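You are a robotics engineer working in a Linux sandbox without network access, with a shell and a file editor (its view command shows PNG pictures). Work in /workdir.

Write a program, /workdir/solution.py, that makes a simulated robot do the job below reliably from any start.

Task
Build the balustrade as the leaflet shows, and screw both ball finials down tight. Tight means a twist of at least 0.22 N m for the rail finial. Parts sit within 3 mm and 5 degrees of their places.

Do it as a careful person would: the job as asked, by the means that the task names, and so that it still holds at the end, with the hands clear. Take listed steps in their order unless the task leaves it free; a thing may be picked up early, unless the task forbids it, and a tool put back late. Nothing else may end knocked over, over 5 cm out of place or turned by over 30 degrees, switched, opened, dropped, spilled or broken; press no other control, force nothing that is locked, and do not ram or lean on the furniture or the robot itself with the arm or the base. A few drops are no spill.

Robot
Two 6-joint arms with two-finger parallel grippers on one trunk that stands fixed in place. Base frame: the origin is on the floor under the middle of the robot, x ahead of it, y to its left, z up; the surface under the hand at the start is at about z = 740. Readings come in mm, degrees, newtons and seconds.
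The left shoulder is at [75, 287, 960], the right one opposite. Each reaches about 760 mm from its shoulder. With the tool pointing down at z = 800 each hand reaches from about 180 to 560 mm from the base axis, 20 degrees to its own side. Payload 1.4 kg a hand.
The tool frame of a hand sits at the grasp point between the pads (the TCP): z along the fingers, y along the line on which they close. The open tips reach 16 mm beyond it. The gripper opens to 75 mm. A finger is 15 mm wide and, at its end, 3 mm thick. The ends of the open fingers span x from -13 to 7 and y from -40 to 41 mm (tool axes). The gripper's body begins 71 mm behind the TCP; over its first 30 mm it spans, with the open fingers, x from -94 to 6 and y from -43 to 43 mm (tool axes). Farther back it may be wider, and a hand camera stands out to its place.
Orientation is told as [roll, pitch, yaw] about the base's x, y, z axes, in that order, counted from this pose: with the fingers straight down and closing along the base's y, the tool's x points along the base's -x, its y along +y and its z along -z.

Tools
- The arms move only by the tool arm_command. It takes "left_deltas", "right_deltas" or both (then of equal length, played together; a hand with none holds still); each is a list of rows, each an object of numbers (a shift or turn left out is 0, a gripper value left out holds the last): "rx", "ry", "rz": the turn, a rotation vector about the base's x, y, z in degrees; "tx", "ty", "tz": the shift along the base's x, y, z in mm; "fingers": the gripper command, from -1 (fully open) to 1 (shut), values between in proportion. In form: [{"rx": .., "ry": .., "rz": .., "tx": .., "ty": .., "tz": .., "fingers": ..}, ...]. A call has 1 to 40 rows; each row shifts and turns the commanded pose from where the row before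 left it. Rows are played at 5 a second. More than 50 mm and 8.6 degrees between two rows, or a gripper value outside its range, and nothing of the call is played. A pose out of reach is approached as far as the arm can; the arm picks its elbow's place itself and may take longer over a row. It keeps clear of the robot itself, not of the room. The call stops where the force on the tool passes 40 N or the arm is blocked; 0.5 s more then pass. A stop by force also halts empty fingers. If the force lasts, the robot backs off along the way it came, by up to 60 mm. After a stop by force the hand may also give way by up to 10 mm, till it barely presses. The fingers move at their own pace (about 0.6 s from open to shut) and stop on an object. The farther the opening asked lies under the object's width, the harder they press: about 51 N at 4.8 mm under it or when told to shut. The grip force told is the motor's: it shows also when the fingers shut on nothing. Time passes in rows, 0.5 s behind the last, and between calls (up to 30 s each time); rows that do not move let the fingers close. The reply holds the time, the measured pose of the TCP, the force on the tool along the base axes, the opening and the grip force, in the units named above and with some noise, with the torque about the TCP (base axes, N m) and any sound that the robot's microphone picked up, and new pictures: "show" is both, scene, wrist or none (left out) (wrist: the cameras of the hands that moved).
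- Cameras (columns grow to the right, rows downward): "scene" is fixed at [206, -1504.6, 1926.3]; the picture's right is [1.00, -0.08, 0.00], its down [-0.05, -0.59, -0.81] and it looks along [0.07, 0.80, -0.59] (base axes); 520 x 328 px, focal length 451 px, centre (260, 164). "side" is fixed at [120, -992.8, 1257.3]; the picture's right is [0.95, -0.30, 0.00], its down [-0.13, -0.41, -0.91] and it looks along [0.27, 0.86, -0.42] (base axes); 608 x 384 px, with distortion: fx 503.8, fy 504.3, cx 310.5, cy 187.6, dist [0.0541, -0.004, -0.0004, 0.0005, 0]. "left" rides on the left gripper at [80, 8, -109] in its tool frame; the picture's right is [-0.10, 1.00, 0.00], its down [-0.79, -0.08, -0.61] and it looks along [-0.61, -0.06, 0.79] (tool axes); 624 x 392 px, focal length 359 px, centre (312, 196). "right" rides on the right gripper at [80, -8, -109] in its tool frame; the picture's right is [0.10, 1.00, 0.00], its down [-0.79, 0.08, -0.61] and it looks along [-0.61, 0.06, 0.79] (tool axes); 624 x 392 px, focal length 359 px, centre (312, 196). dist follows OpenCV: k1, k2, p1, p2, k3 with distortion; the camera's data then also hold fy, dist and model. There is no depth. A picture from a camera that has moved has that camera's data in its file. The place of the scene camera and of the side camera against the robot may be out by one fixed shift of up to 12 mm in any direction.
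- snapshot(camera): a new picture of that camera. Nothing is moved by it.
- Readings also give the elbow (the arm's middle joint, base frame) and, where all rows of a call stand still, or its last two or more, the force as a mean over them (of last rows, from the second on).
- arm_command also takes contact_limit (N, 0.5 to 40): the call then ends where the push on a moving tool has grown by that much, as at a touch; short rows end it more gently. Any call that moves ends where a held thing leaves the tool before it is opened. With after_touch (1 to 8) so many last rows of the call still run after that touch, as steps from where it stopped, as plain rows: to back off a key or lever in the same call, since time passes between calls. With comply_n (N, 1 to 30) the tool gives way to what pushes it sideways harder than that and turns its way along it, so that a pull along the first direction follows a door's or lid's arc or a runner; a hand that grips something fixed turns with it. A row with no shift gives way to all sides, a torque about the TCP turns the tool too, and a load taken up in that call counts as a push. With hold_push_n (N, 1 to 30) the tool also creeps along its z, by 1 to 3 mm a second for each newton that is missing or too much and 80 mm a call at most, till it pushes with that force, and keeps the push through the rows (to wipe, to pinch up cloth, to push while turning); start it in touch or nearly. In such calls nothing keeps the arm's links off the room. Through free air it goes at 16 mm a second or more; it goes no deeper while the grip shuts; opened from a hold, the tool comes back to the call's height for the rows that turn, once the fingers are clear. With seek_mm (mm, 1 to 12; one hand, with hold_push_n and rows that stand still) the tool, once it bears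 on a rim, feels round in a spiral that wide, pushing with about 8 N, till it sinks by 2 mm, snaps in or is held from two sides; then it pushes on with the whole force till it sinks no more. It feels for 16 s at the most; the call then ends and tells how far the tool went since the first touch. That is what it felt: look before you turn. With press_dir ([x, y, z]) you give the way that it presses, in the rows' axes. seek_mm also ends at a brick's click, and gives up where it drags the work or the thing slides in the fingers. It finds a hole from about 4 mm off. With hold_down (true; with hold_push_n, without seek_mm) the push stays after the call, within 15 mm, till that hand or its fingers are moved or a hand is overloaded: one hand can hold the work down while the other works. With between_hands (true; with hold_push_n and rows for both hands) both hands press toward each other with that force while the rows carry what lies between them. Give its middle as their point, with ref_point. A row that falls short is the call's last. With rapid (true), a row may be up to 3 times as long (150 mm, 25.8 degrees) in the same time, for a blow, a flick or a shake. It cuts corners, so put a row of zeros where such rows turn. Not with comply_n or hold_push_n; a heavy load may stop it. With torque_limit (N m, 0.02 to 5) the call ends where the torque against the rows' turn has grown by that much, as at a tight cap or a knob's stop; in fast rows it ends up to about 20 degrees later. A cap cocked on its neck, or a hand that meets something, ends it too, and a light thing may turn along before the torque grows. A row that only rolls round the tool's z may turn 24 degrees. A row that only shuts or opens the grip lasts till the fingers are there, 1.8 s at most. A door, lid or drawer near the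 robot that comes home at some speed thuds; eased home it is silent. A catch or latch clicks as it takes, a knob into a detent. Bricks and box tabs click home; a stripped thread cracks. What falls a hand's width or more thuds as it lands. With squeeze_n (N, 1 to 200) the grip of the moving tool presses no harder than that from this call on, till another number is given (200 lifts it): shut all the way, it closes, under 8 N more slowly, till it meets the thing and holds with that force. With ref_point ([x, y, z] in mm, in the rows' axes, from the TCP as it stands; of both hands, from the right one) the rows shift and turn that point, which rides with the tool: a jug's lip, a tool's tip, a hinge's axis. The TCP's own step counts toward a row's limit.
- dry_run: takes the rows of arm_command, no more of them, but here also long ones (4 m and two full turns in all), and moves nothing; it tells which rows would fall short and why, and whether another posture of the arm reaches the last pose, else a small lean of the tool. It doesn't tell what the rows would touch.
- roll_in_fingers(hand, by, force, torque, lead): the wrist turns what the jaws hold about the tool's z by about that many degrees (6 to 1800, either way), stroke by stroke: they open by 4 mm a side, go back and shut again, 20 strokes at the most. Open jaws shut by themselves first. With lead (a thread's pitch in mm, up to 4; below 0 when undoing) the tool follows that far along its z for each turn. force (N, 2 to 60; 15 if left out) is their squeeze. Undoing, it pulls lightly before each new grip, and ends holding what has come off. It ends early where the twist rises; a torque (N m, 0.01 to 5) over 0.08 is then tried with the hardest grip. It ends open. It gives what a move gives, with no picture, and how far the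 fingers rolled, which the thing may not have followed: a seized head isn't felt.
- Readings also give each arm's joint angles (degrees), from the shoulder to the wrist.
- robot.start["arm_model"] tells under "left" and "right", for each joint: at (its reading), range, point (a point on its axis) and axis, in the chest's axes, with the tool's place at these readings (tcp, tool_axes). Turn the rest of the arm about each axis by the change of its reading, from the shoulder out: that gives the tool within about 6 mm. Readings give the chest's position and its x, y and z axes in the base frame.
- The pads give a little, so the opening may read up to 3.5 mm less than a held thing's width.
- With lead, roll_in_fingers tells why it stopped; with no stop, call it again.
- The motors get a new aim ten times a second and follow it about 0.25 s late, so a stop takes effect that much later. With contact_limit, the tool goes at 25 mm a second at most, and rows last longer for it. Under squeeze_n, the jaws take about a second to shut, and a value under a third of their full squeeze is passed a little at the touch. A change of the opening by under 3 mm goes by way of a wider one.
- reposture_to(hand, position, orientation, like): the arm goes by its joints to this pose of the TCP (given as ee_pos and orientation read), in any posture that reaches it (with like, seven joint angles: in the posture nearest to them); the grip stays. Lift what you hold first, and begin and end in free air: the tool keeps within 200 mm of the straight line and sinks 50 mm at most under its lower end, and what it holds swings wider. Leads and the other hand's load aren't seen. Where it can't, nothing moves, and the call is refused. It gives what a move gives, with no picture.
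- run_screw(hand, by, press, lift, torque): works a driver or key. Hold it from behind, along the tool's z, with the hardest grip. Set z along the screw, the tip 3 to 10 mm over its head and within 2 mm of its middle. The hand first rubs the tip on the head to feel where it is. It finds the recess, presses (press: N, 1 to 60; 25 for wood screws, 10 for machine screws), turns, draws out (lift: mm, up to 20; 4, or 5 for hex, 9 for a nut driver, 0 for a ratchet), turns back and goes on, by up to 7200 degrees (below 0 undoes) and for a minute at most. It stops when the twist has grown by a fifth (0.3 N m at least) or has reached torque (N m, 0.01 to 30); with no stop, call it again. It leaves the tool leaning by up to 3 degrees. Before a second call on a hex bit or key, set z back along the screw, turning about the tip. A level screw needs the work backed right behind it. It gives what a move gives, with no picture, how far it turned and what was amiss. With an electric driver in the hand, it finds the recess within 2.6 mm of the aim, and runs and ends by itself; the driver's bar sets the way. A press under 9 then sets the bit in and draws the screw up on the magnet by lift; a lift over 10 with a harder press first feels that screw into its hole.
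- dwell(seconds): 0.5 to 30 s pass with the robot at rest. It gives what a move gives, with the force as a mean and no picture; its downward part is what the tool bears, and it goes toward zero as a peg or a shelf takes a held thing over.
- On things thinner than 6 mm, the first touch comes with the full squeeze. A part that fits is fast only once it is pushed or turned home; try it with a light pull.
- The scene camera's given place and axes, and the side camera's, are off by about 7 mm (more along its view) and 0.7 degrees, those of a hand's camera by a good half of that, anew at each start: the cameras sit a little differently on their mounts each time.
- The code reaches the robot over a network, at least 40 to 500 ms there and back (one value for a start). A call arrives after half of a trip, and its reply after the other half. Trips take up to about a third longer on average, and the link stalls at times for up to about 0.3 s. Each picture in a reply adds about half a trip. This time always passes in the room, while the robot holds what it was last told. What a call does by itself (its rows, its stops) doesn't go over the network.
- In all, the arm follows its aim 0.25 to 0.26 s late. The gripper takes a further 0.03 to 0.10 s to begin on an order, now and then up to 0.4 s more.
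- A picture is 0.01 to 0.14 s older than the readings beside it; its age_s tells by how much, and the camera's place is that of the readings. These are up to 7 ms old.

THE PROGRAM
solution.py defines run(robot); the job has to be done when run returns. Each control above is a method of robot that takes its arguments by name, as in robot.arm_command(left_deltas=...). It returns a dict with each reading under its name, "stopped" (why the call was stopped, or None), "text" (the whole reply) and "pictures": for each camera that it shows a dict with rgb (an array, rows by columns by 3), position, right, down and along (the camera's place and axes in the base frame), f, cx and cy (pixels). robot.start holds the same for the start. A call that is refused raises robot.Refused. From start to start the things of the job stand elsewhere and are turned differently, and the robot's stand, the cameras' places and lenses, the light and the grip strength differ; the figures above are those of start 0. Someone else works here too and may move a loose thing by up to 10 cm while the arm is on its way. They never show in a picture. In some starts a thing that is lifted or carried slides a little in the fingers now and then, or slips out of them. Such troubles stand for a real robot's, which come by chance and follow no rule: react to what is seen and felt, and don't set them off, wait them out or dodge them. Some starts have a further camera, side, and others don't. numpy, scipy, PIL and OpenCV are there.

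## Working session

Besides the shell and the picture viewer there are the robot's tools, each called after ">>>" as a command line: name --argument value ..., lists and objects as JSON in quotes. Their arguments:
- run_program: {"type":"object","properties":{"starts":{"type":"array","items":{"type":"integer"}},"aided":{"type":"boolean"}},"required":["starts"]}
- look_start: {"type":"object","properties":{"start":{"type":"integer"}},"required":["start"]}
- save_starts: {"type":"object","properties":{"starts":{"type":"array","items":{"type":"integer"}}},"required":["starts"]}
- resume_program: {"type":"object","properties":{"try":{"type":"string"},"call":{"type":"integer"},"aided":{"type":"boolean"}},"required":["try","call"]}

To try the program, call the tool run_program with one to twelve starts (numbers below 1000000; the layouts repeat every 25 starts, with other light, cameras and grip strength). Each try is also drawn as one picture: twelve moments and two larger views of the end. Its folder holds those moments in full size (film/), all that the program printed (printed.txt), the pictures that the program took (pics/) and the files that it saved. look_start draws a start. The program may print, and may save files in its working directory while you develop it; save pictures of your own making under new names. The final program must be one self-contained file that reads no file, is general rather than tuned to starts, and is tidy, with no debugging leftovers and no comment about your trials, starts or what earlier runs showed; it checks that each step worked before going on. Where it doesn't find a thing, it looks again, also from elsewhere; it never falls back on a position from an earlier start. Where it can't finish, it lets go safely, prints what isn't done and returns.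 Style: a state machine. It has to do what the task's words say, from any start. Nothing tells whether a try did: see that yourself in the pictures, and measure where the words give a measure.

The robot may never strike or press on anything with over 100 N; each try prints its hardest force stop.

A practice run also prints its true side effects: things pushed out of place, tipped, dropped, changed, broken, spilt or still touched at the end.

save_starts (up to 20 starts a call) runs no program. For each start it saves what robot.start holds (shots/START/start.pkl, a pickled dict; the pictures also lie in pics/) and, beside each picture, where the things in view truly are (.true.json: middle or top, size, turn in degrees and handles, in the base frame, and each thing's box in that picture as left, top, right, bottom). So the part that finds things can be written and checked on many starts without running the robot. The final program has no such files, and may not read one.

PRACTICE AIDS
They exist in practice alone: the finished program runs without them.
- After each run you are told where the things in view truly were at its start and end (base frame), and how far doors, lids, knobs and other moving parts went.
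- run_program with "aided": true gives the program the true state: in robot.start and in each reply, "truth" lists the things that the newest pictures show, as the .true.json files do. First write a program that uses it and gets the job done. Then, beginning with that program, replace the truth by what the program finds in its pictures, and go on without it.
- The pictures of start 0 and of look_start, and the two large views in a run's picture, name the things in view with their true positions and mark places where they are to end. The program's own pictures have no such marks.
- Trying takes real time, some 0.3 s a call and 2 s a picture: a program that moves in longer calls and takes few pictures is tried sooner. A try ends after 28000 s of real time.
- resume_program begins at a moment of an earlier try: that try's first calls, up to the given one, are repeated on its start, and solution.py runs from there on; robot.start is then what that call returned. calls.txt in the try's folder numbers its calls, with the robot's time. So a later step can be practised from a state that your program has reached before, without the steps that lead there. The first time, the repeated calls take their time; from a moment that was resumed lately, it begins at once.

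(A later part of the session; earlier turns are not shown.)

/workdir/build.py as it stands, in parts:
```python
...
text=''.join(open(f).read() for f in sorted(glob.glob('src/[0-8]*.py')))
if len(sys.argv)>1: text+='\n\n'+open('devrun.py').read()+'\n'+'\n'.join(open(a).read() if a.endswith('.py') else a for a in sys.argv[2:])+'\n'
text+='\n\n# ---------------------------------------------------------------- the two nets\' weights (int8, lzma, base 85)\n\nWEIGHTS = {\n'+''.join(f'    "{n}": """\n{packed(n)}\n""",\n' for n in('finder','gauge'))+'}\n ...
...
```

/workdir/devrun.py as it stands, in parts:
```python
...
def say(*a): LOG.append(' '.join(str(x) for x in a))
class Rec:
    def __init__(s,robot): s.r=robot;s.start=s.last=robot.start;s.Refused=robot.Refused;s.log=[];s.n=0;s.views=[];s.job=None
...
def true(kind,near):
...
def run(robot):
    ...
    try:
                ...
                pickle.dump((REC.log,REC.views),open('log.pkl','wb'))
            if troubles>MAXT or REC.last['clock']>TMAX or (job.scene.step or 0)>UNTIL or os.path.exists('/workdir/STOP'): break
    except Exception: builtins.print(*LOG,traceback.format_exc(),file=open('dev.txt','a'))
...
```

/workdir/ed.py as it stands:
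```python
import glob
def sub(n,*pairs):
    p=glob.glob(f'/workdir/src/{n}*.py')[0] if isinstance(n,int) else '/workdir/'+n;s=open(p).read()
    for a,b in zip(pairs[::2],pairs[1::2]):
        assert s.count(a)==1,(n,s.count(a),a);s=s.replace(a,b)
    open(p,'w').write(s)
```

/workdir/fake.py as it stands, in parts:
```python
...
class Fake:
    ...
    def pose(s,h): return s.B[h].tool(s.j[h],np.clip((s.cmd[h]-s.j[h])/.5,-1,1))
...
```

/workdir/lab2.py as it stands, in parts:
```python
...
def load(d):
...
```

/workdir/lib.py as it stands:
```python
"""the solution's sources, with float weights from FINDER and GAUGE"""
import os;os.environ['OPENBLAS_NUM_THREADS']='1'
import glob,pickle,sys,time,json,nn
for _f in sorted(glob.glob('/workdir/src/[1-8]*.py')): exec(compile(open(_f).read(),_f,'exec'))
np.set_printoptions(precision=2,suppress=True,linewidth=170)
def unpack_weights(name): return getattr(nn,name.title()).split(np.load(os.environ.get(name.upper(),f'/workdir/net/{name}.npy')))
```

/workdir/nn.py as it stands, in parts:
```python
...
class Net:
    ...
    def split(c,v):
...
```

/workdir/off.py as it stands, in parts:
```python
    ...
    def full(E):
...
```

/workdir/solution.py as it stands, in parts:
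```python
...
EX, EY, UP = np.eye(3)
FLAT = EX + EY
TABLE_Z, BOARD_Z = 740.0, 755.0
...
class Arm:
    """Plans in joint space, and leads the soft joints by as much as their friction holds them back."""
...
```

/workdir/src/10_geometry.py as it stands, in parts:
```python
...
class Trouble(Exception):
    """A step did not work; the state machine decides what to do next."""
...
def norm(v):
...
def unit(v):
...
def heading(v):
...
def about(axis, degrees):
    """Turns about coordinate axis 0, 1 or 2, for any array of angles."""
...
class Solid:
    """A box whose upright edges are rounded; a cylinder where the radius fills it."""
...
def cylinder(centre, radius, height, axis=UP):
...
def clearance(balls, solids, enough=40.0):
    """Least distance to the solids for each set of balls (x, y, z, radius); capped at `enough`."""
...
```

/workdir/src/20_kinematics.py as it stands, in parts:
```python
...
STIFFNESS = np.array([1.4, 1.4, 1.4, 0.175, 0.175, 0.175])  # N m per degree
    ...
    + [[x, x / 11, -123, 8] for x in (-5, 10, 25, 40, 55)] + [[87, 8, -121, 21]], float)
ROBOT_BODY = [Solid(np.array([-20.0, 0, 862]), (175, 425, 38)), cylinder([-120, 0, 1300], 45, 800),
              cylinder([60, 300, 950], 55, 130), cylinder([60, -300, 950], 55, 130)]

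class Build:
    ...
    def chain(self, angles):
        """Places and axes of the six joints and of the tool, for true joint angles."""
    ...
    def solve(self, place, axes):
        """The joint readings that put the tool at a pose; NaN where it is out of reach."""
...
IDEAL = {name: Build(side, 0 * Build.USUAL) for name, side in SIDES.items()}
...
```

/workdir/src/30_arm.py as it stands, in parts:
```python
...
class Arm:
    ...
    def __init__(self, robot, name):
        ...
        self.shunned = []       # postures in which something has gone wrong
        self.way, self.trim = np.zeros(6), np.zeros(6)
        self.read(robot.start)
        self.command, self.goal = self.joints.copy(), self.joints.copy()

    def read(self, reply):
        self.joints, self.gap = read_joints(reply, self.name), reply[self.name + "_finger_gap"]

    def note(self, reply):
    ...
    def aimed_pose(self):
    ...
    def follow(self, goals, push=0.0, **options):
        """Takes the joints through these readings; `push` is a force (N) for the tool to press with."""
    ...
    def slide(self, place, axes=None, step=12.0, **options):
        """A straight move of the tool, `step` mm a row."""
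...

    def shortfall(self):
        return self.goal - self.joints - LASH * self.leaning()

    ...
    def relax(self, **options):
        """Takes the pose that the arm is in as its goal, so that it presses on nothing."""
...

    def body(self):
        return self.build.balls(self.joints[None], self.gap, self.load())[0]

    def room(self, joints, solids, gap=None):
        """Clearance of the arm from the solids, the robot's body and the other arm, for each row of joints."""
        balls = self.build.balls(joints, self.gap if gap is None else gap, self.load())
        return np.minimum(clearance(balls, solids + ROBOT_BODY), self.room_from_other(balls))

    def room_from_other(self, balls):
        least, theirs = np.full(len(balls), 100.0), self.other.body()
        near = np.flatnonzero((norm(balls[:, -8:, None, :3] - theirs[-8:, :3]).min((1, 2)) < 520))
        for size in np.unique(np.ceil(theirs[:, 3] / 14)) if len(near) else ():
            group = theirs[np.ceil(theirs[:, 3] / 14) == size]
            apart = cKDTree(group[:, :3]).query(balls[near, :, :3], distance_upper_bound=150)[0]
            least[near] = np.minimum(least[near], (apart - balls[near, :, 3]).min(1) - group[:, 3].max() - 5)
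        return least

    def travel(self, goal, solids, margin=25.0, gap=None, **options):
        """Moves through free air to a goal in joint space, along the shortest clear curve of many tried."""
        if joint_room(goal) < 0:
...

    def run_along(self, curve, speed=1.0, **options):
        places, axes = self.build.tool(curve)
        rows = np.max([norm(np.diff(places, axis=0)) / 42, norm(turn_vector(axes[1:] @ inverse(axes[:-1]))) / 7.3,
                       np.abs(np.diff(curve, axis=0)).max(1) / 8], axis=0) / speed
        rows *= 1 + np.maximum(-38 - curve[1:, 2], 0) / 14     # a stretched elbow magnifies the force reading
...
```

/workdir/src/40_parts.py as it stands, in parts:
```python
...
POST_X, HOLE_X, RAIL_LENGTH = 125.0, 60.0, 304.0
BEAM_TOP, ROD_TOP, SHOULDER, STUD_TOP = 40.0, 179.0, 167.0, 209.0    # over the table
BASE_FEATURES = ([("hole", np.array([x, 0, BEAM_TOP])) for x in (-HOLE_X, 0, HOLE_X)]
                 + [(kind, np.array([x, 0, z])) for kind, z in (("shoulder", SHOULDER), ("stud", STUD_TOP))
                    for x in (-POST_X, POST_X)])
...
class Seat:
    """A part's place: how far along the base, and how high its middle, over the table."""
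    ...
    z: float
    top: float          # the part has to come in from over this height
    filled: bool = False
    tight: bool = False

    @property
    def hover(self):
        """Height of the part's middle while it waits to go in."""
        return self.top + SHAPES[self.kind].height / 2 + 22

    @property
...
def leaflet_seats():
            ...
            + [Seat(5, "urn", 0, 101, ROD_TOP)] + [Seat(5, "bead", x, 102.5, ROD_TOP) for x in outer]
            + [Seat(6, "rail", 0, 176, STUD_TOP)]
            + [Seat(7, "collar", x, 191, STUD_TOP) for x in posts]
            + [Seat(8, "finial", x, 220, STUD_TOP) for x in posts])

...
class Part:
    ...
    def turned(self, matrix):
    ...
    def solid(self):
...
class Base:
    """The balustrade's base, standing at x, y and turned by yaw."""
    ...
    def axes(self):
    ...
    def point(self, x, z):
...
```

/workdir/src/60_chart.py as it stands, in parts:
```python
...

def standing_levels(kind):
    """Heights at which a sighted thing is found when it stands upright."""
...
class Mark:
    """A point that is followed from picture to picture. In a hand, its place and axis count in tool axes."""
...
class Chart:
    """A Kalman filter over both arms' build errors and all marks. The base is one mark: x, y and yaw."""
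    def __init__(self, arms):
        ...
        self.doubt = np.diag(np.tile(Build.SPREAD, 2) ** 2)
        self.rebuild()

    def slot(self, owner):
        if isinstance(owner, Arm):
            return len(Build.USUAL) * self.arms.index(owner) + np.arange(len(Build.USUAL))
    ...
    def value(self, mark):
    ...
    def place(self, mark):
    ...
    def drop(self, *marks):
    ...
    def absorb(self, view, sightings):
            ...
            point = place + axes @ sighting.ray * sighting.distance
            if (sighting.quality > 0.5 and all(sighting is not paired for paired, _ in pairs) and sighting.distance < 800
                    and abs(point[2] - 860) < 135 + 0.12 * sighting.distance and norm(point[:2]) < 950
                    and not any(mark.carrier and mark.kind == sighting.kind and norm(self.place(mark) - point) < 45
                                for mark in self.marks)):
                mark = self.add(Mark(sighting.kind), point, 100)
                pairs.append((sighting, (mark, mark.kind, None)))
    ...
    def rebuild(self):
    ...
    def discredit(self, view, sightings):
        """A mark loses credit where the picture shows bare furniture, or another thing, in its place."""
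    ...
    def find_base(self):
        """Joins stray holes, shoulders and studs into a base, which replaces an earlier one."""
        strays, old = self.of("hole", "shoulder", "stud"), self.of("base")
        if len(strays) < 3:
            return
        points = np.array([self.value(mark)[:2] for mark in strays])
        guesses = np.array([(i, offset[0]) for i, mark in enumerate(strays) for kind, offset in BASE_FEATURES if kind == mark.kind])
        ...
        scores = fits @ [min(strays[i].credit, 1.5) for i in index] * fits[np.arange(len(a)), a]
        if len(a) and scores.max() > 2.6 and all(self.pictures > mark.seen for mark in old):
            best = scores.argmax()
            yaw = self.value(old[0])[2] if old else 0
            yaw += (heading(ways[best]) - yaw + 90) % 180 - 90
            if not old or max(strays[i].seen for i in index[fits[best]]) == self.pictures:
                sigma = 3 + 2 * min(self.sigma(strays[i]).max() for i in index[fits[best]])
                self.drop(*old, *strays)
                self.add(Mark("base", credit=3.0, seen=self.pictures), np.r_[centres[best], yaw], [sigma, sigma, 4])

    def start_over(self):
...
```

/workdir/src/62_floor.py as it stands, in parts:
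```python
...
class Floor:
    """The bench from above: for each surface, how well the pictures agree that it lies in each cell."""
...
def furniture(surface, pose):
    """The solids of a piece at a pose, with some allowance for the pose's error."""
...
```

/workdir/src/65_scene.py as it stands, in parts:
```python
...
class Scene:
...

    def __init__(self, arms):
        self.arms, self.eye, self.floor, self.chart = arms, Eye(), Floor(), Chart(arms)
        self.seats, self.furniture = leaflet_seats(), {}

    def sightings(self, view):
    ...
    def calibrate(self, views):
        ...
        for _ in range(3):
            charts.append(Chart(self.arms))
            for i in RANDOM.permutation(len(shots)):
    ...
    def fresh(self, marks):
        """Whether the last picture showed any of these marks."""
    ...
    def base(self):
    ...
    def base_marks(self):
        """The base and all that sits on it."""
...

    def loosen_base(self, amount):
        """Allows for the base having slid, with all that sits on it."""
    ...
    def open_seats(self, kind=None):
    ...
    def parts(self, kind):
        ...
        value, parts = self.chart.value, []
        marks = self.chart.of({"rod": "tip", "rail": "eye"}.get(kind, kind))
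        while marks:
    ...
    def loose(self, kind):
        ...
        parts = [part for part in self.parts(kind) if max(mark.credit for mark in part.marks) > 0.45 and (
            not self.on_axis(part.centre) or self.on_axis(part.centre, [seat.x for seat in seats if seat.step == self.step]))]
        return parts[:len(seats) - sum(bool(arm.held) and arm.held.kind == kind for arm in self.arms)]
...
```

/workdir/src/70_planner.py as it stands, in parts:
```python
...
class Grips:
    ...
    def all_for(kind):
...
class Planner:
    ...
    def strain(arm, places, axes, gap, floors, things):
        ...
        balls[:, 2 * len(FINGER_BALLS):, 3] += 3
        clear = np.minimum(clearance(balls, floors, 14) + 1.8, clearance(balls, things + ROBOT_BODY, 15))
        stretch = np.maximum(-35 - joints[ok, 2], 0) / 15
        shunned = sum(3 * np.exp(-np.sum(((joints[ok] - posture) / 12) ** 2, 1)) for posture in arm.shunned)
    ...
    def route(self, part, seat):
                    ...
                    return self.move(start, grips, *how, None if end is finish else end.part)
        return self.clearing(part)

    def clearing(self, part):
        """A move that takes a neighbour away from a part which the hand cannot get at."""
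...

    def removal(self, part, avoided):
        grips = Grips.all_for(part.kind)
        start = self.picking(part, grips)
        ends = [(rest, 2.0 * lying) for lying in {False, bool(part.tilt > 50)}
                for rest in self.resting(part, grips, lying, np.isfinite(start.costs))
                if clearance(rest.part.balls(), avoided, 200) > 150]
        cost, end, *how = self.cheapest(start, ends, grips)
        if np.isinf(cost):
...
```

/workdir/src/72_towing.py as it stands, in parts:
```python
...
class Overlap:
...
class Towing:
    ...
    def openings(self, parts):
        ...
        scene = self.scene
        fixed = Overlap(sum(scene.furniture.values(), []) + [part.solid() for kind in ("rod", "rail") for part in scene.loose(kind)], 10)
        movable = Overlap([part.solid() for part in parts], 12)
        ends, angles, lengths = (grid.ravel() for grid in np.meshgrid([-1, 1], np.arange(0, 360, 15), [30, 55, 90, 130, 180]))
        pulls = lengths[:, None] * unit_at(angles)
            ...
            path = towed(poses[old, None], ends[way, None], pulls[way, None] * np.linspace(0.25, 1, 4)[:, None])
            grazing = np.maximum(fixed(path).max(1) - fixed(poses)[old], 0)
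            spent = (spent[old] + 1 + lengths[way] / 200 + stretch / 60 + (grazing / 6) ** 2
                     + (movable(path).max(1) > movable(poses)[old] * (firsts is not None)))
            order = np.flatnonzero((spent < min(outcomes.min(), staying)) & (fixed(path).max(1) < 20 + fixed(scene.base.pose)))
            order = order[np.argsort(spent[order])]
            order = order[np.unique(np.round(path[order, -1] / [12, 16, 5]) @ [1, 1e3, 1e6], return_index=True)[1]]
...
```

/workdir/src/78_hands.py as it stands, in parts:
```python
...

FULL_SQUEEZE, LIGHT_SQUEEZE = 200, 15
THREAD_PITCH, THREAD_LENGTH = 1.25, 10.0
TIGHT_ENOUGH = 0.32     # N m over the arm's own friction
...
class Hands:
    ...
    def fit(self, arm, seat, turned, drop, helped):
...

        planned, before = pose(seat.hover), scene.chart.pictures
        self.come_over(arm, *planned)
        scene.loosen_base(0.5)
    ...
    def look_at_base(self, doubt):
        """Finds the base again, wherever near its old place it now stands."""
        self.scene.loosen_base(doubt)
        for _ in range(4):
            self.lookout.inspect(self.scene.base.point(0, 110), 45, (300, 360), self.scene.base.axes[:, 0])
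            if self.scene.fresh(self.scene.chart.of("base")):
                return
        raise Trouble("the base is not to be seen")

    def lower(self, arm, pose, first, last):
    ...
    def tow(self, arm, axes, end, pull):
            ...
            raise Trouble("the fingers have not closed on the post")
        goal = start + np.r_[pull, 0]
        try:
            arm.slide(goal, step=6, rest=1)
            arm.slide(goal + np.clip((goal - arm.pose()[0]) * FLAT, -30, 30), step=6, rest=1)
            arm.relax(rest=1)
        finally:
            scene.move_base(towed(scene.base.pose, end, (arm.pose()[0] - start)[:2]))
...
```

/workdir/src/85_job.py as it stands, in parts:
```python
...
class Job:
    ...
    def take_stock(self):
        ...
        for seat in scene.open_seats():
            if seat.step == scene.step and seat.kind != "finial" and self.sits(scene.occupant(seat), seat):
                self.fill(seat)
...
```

View /workdir/v/t.png

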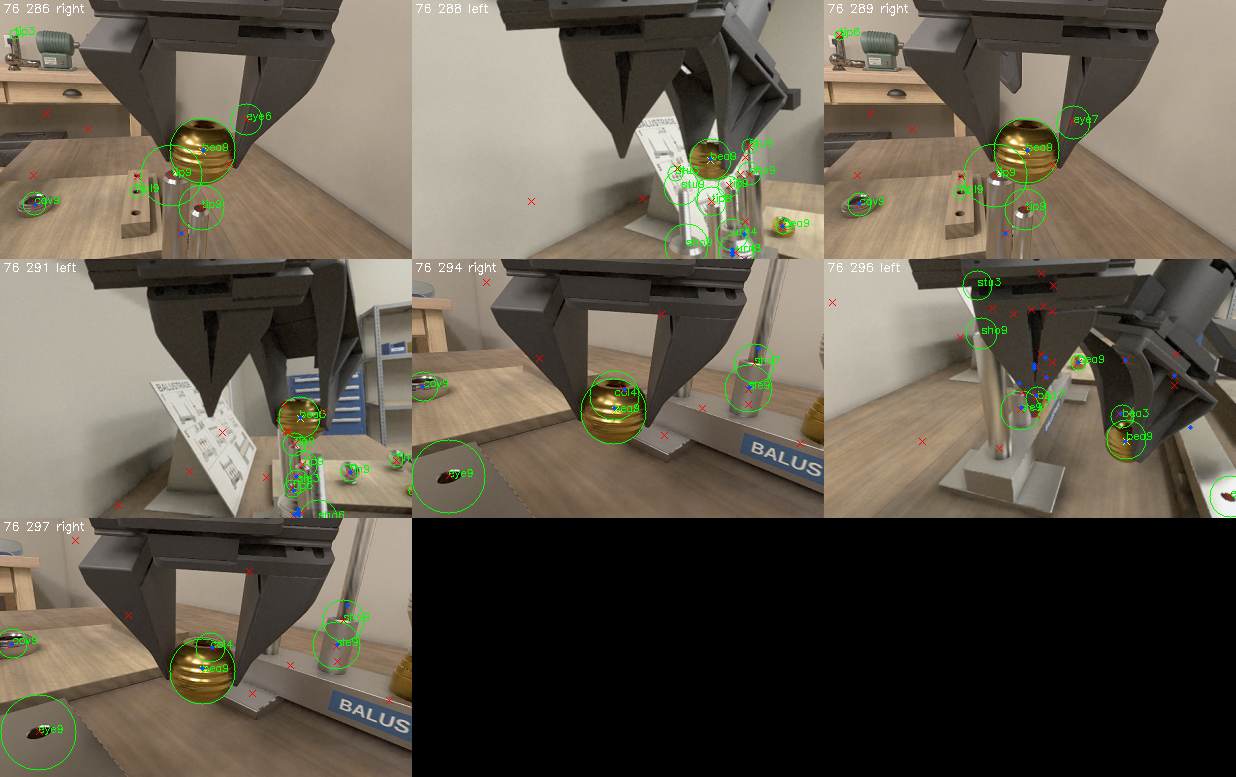

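```bash
cd /workdir && cat > t.py <<'E'
from ed import sub
sub(20,'''ROBOT_BODY = [Solid(np.array([-20.0, 0, 862]), (175, 425, 38)), cylinder([-120, 0, 1300], 45, 800),
              cylinder([60, 300, 950], 55, 130), cylinder([60, -300, 950], 55, 130)]''',
'''# The robot's shelf, trunk and shoulders, with the allowance that its own guard keeps round them.
ROBOT_BODY = [Solid(np.array([-20.0, 0, 822.5]), (183, 41.5, 436), 20, about(0, 90)), cylinder([-120, 0, 1300], 45, 800),
              cylinder([60, 300, 945], 58, 200), cylinder([60, -300, 945], 58, 200)]''')
sub(30,'''    def body(self):
        return self.build.balls(self.joints[None], self.gap, self.load())[0]

    def room(self, joints, solids, gap=None):
        """Clearance of the arm from the solids, the robot's body and the other arm, for each row of joints."""
        balls = self.build.balls(joints, self.gap if gap is None else gap, self.load())
        return np.minimum(clearance(balls, solids + ROBOT_BODY), self.room_from_other(balls))
''','''    def body(self):
        """Balls that fill this arm as it stands, from the shoulder on."""
        upper = np.linspace(*self.build.chain(self.joints)[0][1:3], 5)[:-1]
        return np.vstack([np.c_[upper, np.full(4, 40)], self.build.balls(self.joints[None], self.gap, self.load())[0]])

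    def room(self, joints, solids, gap=None):
        """Clearance of the arm from the solids, the robot's body and the other arm, for each row of joints."""
        gap = self.gap if gap is None else gap
        balls = self.build.balls(joints, gap, self.load())
        return np.min([clearance(balls, solids), self.room_from_robot(joints, balls, gap), self.room_from_other(balls)], 0)

    def room_from_robot(self, joints, balls, gap):
        """Clearance from the robot's body and the other upper arm, by the raw readings that the robot's guard goes by."""
        guarded = ROBOT_BODY + [cylinder(self.other.build.root + 150 * UP, 62, 300)]
        least = clearance(balls, guarded, 45)
        near = least < 45
        least[near] = clearance(IDEAL[self.name].balls(joints[near], gap, self.load()), guarded, 45)
        return least
''','''group[:, 3].max() - 5)''','''group[:, 3].max() - 18)''',
'''        self.trim = np.zeros(6)
        return self.follow(np.column_stack([np.interp(eased, rows, joint) for joint in curve.T]), **options)
''','''        self.trim = np.zeros(6)
        self.follow(np.column_stack([np.interp(eased, rows, joint) for joint in curve.T]), **options)
        if norm(self.pose()[0] - places[-1]) > 25:
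            self.shunned.append(self.goal)
            self.relax()
            raise Trouble(f"something is in the {self.name} arm's way")
''','''    def run_along(self, curve, speed=1.0, **options):''','''    def run_along(self, curve, **options):''',''' / 8], axis=0) / speed''',''' / 8], axis=0)''',
'''    def shortfall(self):''','''    def compliance(self):
        """By how many mm the tool gives way to each newton."""
        jacobian = self.build.jacobian(self.joints)[:3]
        return np.radians(1000) * jacobian / STIFFNESS @ jacobian.T

    def shortfall(self):''')
sub(40,'''40.0, 179.0, 167.0, 209.0    # over the table''','''40.0, 179.0, 170.0, 209.0    # over the table''',
'''(("shoulder", SHOULDER), ("stud", STUD_TOP))''','''(("shoulder", SHOULDER - 3), ("stud", STUD_TOP))''',
'''Seat(6, "rail", 0, 176,''','''Seat(6, "rail", 0, 179,''','''Seat(7, "collar", x, 191,''','''Seat(7, "collar", x, 194,''','''Seat(8, "finial", x, 220,''','''Seat(8, "finial", x, 223,''',
'''    filled: bool = False
''','''    tried: bool = False     # a part has been brought to it
    filled: bool = False
''','''    top: float          # the part''','''    top: float              # the part''',
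'''BASE_FEATURES = (''','''BASE_KINDS = ("hole", "shoulder", "stud")
BASE_FEATURES = (''')
sub(60,'''            if (sighting.quality > 0.5 and all(sighting is not paired for paired, _ in pairs) and sighting.distance < 800
                    and abs(point[2] - 860) < 135 + 0.12 * sighting.distance and norm(point[:2]) < 950
                    and not any(mark.carrier and mark.kind == sighting.kind and norm(self.place(mark) - point) < 45
                                for mark in self.marks)):
''','''            if all(sighting is not paired for paired, _ in pairs) and self.could_be_new(sighting, point):
''','''        self.rebuild()
        self.discredit(view, sightings)
        self.find_base()
''','''        self.matched = [mark for _, (mark, _, _) in pairs if mark.credit > 1]
        self.rebuild()
        self.discredit(view, sightings)
        self.find_base()

    def could_be_new(self, sighting, point):
        """Whether an unmatched sighting is clear, and lies where such a thing can be."""
        kind, slack = sighting.kind, 10 + 0.12 * sighting.distance
        if sighting.quality < 0.5 or sighting.distance > 800 or norm(point[:2]) > 950 or point[2] < TABLE_Z - slack:
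            return False
        if kind in BASE_KINDS:
            return (self.seeking_base or not self.of("base")) and abs(point[2] - standing_levels(kind)[0]) < slack
        if any(mark.carrier and mark.kind == kind and norm(self.place(mark) - point) < 45 for mark in self.marks):
            return False
        seats = [Base(self.value(mark)).point(seat.x + end, 0) for mark in self.of("base") for seat in self.seats
                 for end in ((-POST_X, POST_X) if seat.kind == "rail" else (0,)) if seat.tried and MARKED_BY[seat.kind] == kind]
        if any(norm((point - seat)[:2]) < slack for seat in seats):
            return True
        return point[2] < (TABLE_Z + ROD_TOP if kind == "tip" else BOARD_Z + 30) + slack
''','''    def __init__(self, arms):
        self.arms, self.marks, self.pictures = arms, [], 0
        self.rough, self.started = True, 0      # whether this is a first pass, and how many marks were started
''','''    def __init__(self, arms, seats):
        self.arms, self.seats, self.marks, self.pictures = arms, seats, [], 0
        self.rough, self.started = True, 0      # whether this is a first pass, and how many marks were started
        self.matched = []                       # the known marks in the last picture, once for each feature shown
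        self.seeking_base = False               # whether the base may have left the place where it was
''','''        """Joins stray holes, shoulders and studs into a base, which replaces an earlier one."""
        strays, old = self.of("hole", "shoulder", "stud"), self.of("base")
        if len(strays) < 3:
            return
''','''        """Joins stray holes, shoulders and studs into a base, which replaces one that is being sought."""
        strays, old = self.of(*BASE_KINDS), self.of("base")
        if len(strays) < 3 or (old and not self.seeking_base):
            return
''','''        if len(a) and scores.max() > 2.6 and all(self.pictures > mark.seen for mark in old):
            best = scores.argmax()
            yaw = self.value(old[0])[2] if old else 0
            yaw += (heading(ways[best]) - yaw + 90) % 180 - 90
            if not old or max(strays[i].seen for i in index[fits[best]]) == self.pictures:
                sigma = 3 + 2 * min(self.sigma(strays[i]).max() for i in index[fits[best]])
                self.drop(*old, *strays)
                self.add(Mark("base", credit=3.0, seen=self.pictures), np.r_[centres[best], yaw], [sigma, sigma, 4])
''','''        for mark in old:
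            scores[norm(centres - self.value(mark)[:2]) > 150] = 0
        if len(a) and scores.max() > 2.6:
            best = scores.argmax()
            yaw = self.value(old[0])[2] if old else 0
            yaw += (heading(ways[best]) - yaw + 90) % 180 - 90
            sigma = 3 + 2 * min(self.sigma(strays[i]).max() for i in index[fits[best]])
            self.drop(*old, *strays)
            self.add(Mark("base", credit=3.0, seen=self.pictures), np.r_[centres[best], yaw], [sigma, sigma, 4])
''','''def standing_levels(kind):''','''MARKED_BY = {kind: kind for kind in ROUND_KINDS} | {"rod": "tip", "rail": "eye"}


def standing_levels(kind):''')
sub(65,'''        self.arms, self.eye, self.floor, self.chart = arms, Eye(), Floor(), Chart(arms)
        self.seats, self.furniture = leaflet_seats(), {}
''','''        self.arms, self.seats, self.furniture = arms, leaflet_seats(), {}
        self.eye, self.floor, self.chart = Eye(), Floor(), Chart(arms, self.seats)
''','''charts.append(Chart(self.arms))''','''charts.append(Chart(self.arms, self.seats))''',
'''self.chart.of({"rod": "tip", "rail": "eye"}.get(kind, kind))''','''self.chart.of(MARKED_BY[kind])''',
'''[seat.x for seat in seats if seat.step == self.step]''','''[seat.x for seat in seats if seat.tried]''',
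'''    @property
    def step(self):
        return min((seat.step for seat in self.open_seats()), default=None)

''','',
'''    def loosen_base(self, amount):''','''    def base_shown(self):
        """How many features of the base, and of what sits on it, the last picture showed."""
        marks = self.base_marks()
        return sum(mark in marks for mark in self.chart.matched)

    def loosen_base(self, amount):''')
sub(70,'''        clear = np.minimum(clearance(balls, floors, 14) + 1.8, clearance(balls, things + ROBOT_BODY, 15))
''','''        clear = np.min([clearance(balls, floors, 14) + 1.8, clearance(balls, things, 15),
                        arm.room_from_robot(joints[ok], balls, gap)], 0)
''','''        return self.clearing(part)

''','''        for slant in (15, -15, 25, -25) if part.kind == "rail" else ():
            with suppress(Trouble):
                return self.removal(part.turned(about(0, slant)), ROBOT_BODY, 60)
        return self.clearing(part)

''','''    def removal(self, part, avoided):
        grips = Grips.all_for(part.kind)
        start = self.picking(part, grips)
        ends = [(rest, 2.0 * lying) for lying in {False, bool(part.tilt > 50)}
                for rest in self.resting(part, grips, lying, np.isfinite(start.costs))
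                if clearance(rest.part.balls(), avoided, 200) > 150]
''','''    def removal(self, part, avoided, distance=150):
        grips = Grips.all_for(part.kind)
        start = self.picking(part, grips)
        ends = [(rest, 2.0 * lying) for lying in {part.kind == "rail", part.kind == "rail" or bool(part.tilt > 50)}
                for rest in self.resting(part, grips, lying, np.isfinite(start.costs))
                if clearance(rest.part.balls(), avoided, 200) > distance]
''')
sub(78,'''1.25, 10.0''','''1.25, 7.0''',
'''        planned, before = pose(seat.hover), scene.chart.pictures
''','''        planned, before, seat.tried = pose(seat.hover), scene.chart.pictures, True
''','''        self.scene.loosen_base(doubt)
        for _ in range(4):
            self.lookout.inspect(self.scene.base.point(0, 110), 45, (300, 360), self.scene.base.axes[:, 0])
            if self.scene.fresh(self.scene.chart.of("base")):
                return
        raise Trouble("the base is not to be seen")
''','''        scene, chart = self.scene, self.scene.chart
        scene.loosen_base(doubt)
        try:
            for _ in range(6):
                self.lookout.inspect(scene.base.point(0, 110), 45, (300, 360), scene.base.axes[:, 0])
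                if scene.base_shown() > 1:
                    return
                chart.seeking_base = True
            raise Trouble("the base is not to be seen")
        finally:
            chart.seeking_base = False
            chart.drop(*chart.of(*BASE_KINDS))
''','''        goal = start + np.r_[pull, 0]
        try:
            arm.slide(goal, step=6, rest=1)
            arm.slide(goal + np.clip((goal - arm.pose()[0]) * FLAT, -30, 30), step=6, rest=1)
            arm.relax(rest=1)
''','''        push = 5 * unit(np.r_[pull, 0])
        try:
            for share in np.r_[np.linspace(0, 1, 2 + int(norm(pull) / 30))[1:], 1]:
                goal = start + share * np.r_[pull, 0]
                arm.slide(goal, step=6, push=push, rest=1)
                push[:2] += 0.8 * np.linalg.solve(arm.compliance()[:2, :2] + np.eye(2), (goal - arm.pose()[0])[:2])
                if norm(push) > HARDEST_PULL:
                    break
            arm.relax(rest=1)
''','''FULL_SQUEEZE, LIGHT_SQUEEZE = 200, 15
''','''FULL_SQUEEZE, LIGHT_SQUEEZE, HARDEST_PULL = 200, 15, 20
''')
sub(85,'''if seat.step == scene.step and seat.kind''','''if seat.tried and seat.kind''')
sub('devrun.py',''' or (job.scene.step or 0)>UNTIL''',''' or min([s.step for s in job.scene.open_seats()],default=0)>UNTIL''')
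E
python3 t.py && grep -n "Chart(\|\.step\b" *.py | grep -v "^solution" | head; cat dbg.py; cat net/*3.log
```

```text
devrun.py:79:            if troubles>MAXT or REC.last['clock']>TMAX or min([s.step for s in job.scene.open_seats()],default=0)>UNTIL or os.path.exists('/workdir/STOP'): break
rp.py:25:    d=pickle.load(open(f,'rb'));TH=pickle.load(open(f[:-2]+'fix','rb'))['things'];n=int(f.split('start')[1][:-3]);arms=[Dummy(h) for h in SIDES];chart=Chart(arms);V=d['V'];t0=time.time();print(n,end='')
t.py:121:sub(65,'''        self.arms, self.eye, self.floor, self.chart = arms, Eye(), Floor(), Chart(arms)
t.py:124:        self.eye, self.floor, self.chart = Eye(), Floor(), Chart(arms, self.seats)
t.py:125:''','''charts.append(Chart(self.arms))''','''charts.append(Chart(self.arms, self.seats))''',
t.py:127:'''[seat.x for seat in seats if seat.step == self.step]''','''[seat.x for seat in seats if seat.tried]''',
t.py:130:        return min((seat.step for seat in self.open_seats()), default=None)
t.py:200:sub(85,'''if seat.step == scene.step and seat.kind''','''if seat.tried and seat.kind''')
t.py:201:sub('devrun.py',''' or (job.scene.step or 0)>UNTIL''',''' or min([s.step for s in job.scene.open_seats()],default=0)>UNTIL''')
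x1.py:39:        for s in S: s.step+=10*(s.step<6)+2*(s.step>6 and s.x>0)
from fake import *
import fake
for n in map(int,sys.argv[1:]):
    fn=f'/tmp/sv{n}.pkl'
    if os.path.exists(fn): F,job=pickle.load(open(fn,'rb'));fake.F=F
    else: fake.F=F=Fake(n);F.render=0;job=F.job=Job(F);job.advance();F.shots=[];pickle.dump((F,job),open(fn,'wb'))
    T=job.towing;sc=job.scene
    print(n,sc.base.pose,T.awkwardness(sc.base.pose[None]))
    for i in range(10):
        if T.awkwardness(sc.base.pose[None])[0]==0: break
        t0=time.time();r=T.next_pull()
        if not r: print('   stay');break
        (a,ax,end,pull),bl=r;a=a.name,round(angle_between(ax[:,2],-UP)),round(time.time()-t0,1)
        sc.move_base(towed(sc.base.pose,end,pull)+np.random.default_rng(i).normal(0,[4,4,2]));print('  ',end,pull.round(),[b.kind for b in bl],a,sc.base.pose.round(),T.awkwardness(sc.base.pose[None]).round(),T.awkwardness(sc.base.pose[None],15).round())
3435 items 241872 weights
2 min step 1096 ce 0.3259 off 0.3099 scale 0.2071 hit 0.7772
41858 items 249888 weights
2 min step 2014 ce 0.3002 hit 0.9190 off 0.0856 scale 0.0640 axis 0.2342
```

```bash
cd /workdir && cat > t.py <<'E'
from ed import sub
sub(72,'''        fixed = Overlap(sum(scene.furniture.values(), []) + [part.solid() for kind in ("rod", "rail") for part in scene.loose(kind)], 10)
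        movable = Overlap([part.solid() for part in parts], 12)
''','''        fixed = sum(scene.furniture.values(), []) + [part.solid() for kind in ("rod", "rail") for part in scene.loose(kind)]
        touching, near, movable = Overlap(fixed, 2), Overlap(fixed, 14), Overlap([part.solid() for part in parts], 12)
''','''            grazing = np.maximum(fixed(path).max(1) - fixed(poses)[old], 0)
            spent = (spent[old] + 1 + lengths[way] / 200 + stretch / 60 + (grazing / 6) ** 2
                     + (movable(path).max(1) > movable(poses)[old] * (firsts is not None)))
            order = np.flatnonzero((spent < min(outcomes.min(), staying)) & (fixed(path).max(1) < 20 + fixed(scene.base.pose)))
''','''            spent = (spent[old] + 1 + lengths[way] / 200 + stretch / 60 + near(path).mean(1) / 15 + touching(path).mean(1) / 2
                     + (movable(path).max(1) > movable(poses)[old] * (firsts is not None)))
            order = np.flatnonzero((spent < min(outcomes.min(), staying)) & (touching(path).max(1) <= touching(poses)[old]))
''')
sub('dbg.py','''        if not r: print''','''        if not r[0]: print''','''(a,ax,end,pull),bl=r''','''(a,ax,end,pull),bl=r''')
sub('rp.py','Chart(arms)','Chart(arms,leaflet_seats())')
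E
python3 t.py; rm -f /tmp/sv*.pkl; time python3 dbg.py 4 6 8 9 10 11 12 16 18 21 24 2>&1 | grep -v "^Trouble" | cut -c1-150
```

```text
4 [558.41  54.59  12.75] [165.23]
   1 [-92.  92.] [] ('left', 70, 1.1) [494.  92.  42.] [0.] [10.]
6 [480.35 -12.97  16.37] [17.49]
   1 [-39.  39.] [] ('left', 65, 1.1) [451.   2.  29.] [0.] [0.]
8 [664.92  35.35 -24.74] [332.33]
   -1 [-64.  64.] [] ('right', 65, 1.5) [596.  87. -30.] [219.] [234.]
   -1 [-21.  21.] [] ('right', 70, 1.5) [574. 108. -31.] [176.] [191.]
   1 [ -65. -113.] [] ('left', 70, 1.5) [553.  37. -60.] [110.] [125.]
   1 [-21. -21.] [] ('right', 65, 1.2) [553.  12. -66.] [105.] [110.]
   1 [-30.   0.] [] ('right', 65, 1.2) [533.  16. -69.] [96.] [96.]
   1 [-15.  26.] [] ('right', 65, 1.1) [517.  38. -70.] [0.] [0.]
9 [ 562.13 -104.51    2.04] [157.58]
   -1 [-90.   0.] [] ('left', 65, 1.1) [ 473. -106.    3.] [0.] [0.]
10 [573.74 -67.81 -25.88] [162.8]
   -1 [-27.  48.] [] ('right', 65, 1.3) [540. -33. -31.] [31.] [56.]
   1 [-39. -39.] [] ('right', 65, 1.1) [519. -47. -43.] [0.] [1.]
11 [526.74 -23.01  13.99] [158.26]
   1 [-65. 113.] [] ('left', 65, 1.1) [493.  33.  45.] [0.] [0.]
12 [524.08 -41.88   1.19] [139.7]
   1 [-45. -78.] [] ('right', 70, 1.1) [486. -79. -17.] [0.] [1.]
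16 [600.36 -25.93  27.02] [238.05]
   -1 [-45. -78.] ['finial'] ('left', 65, 1.5) [545. -87.  38.] [146.] [161.]
   1 [-64.  64.] ['bead', 'finial'] ('left', 70, 1.1) [516. -49.  59.] [0.] [0.]
18 [504.43  26.59  -8.38] [48.57]
   1 [-45. -78.] [] ('right', 65, 1.1) [474. -11. -27.] [0.] [0.]
21 [702.48  96.42 -12.13] [365.47]
   -1 [-127.  127.] ['cover'] ('right', 65, 1.5) [563. 189. -27.] [47.] [139.]
   1 [-127. -127.] ['cover'] ('left', 65, 1.1) [501. 124. -67.] [0.] [0.]
24 [589.54 -82.89 -16.84] [190.07]
   1 [-126.  -34.] [] ('right', 70, 1.1) [483. -79. -35.] [0.] [0.]
real	1m3.593s
user	1m2.239s
sys	0m0.490s
```

```bash
cd /workdir && cat > x1.py <<'E'
LIGHT_SQUEEZE={102:25,107:10}.get(START,15)
def SETUP(job):
    S=job.scene.seats
    if START in(100,102,107,115):
        for s in S: s.step+=10*(s.step<6)+2*(s.step>6 and s.x>0)
    if START in(108,116,121,104):
        for s in S: s.step+=10*(s.step in(2,4,5))+2*(s.step>6 and s.x>0)
    if START in(105,113):
        for s in S: s.step+=10*(s.step==2 or(2<s.step<6 and s.x!=0))
    if START in(110,122):
        for s in S: s.step+=10*(s.step==2 or(2<s.step<6 and s.x==-60))
_follow=Arm.follow
def follow(arm,goals,*a,**k):
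    if REC.last['clock']>TMAX+250: raise RuntimeError('time')
    r=_follow(arm,goals,*a,**k)
    if REC.job.state is State.TIGHTEN and k.get('rest')==2:
        t=true('finial',arm.pose()[0]);say('|%.2f'%r[arm.name+'_moment'][2],t and '%d %d'%(t['centre'][2]-740,t['yaw']),*[l for l in r['text'].split('\n') if 'heard' in l])
    if REC.job.state is State.PLACE_BASE and np.any(k.get('push',0)): say('F',k['push'][:2].round(),(arm.pose()[0]-arm.aimed_pose()[0]).round())
    return r
Arm.follow=follow
E
python3 build.py dev oracle.py x1.py MAXT=5 TMAX=900
```

```text
640080 chars
```

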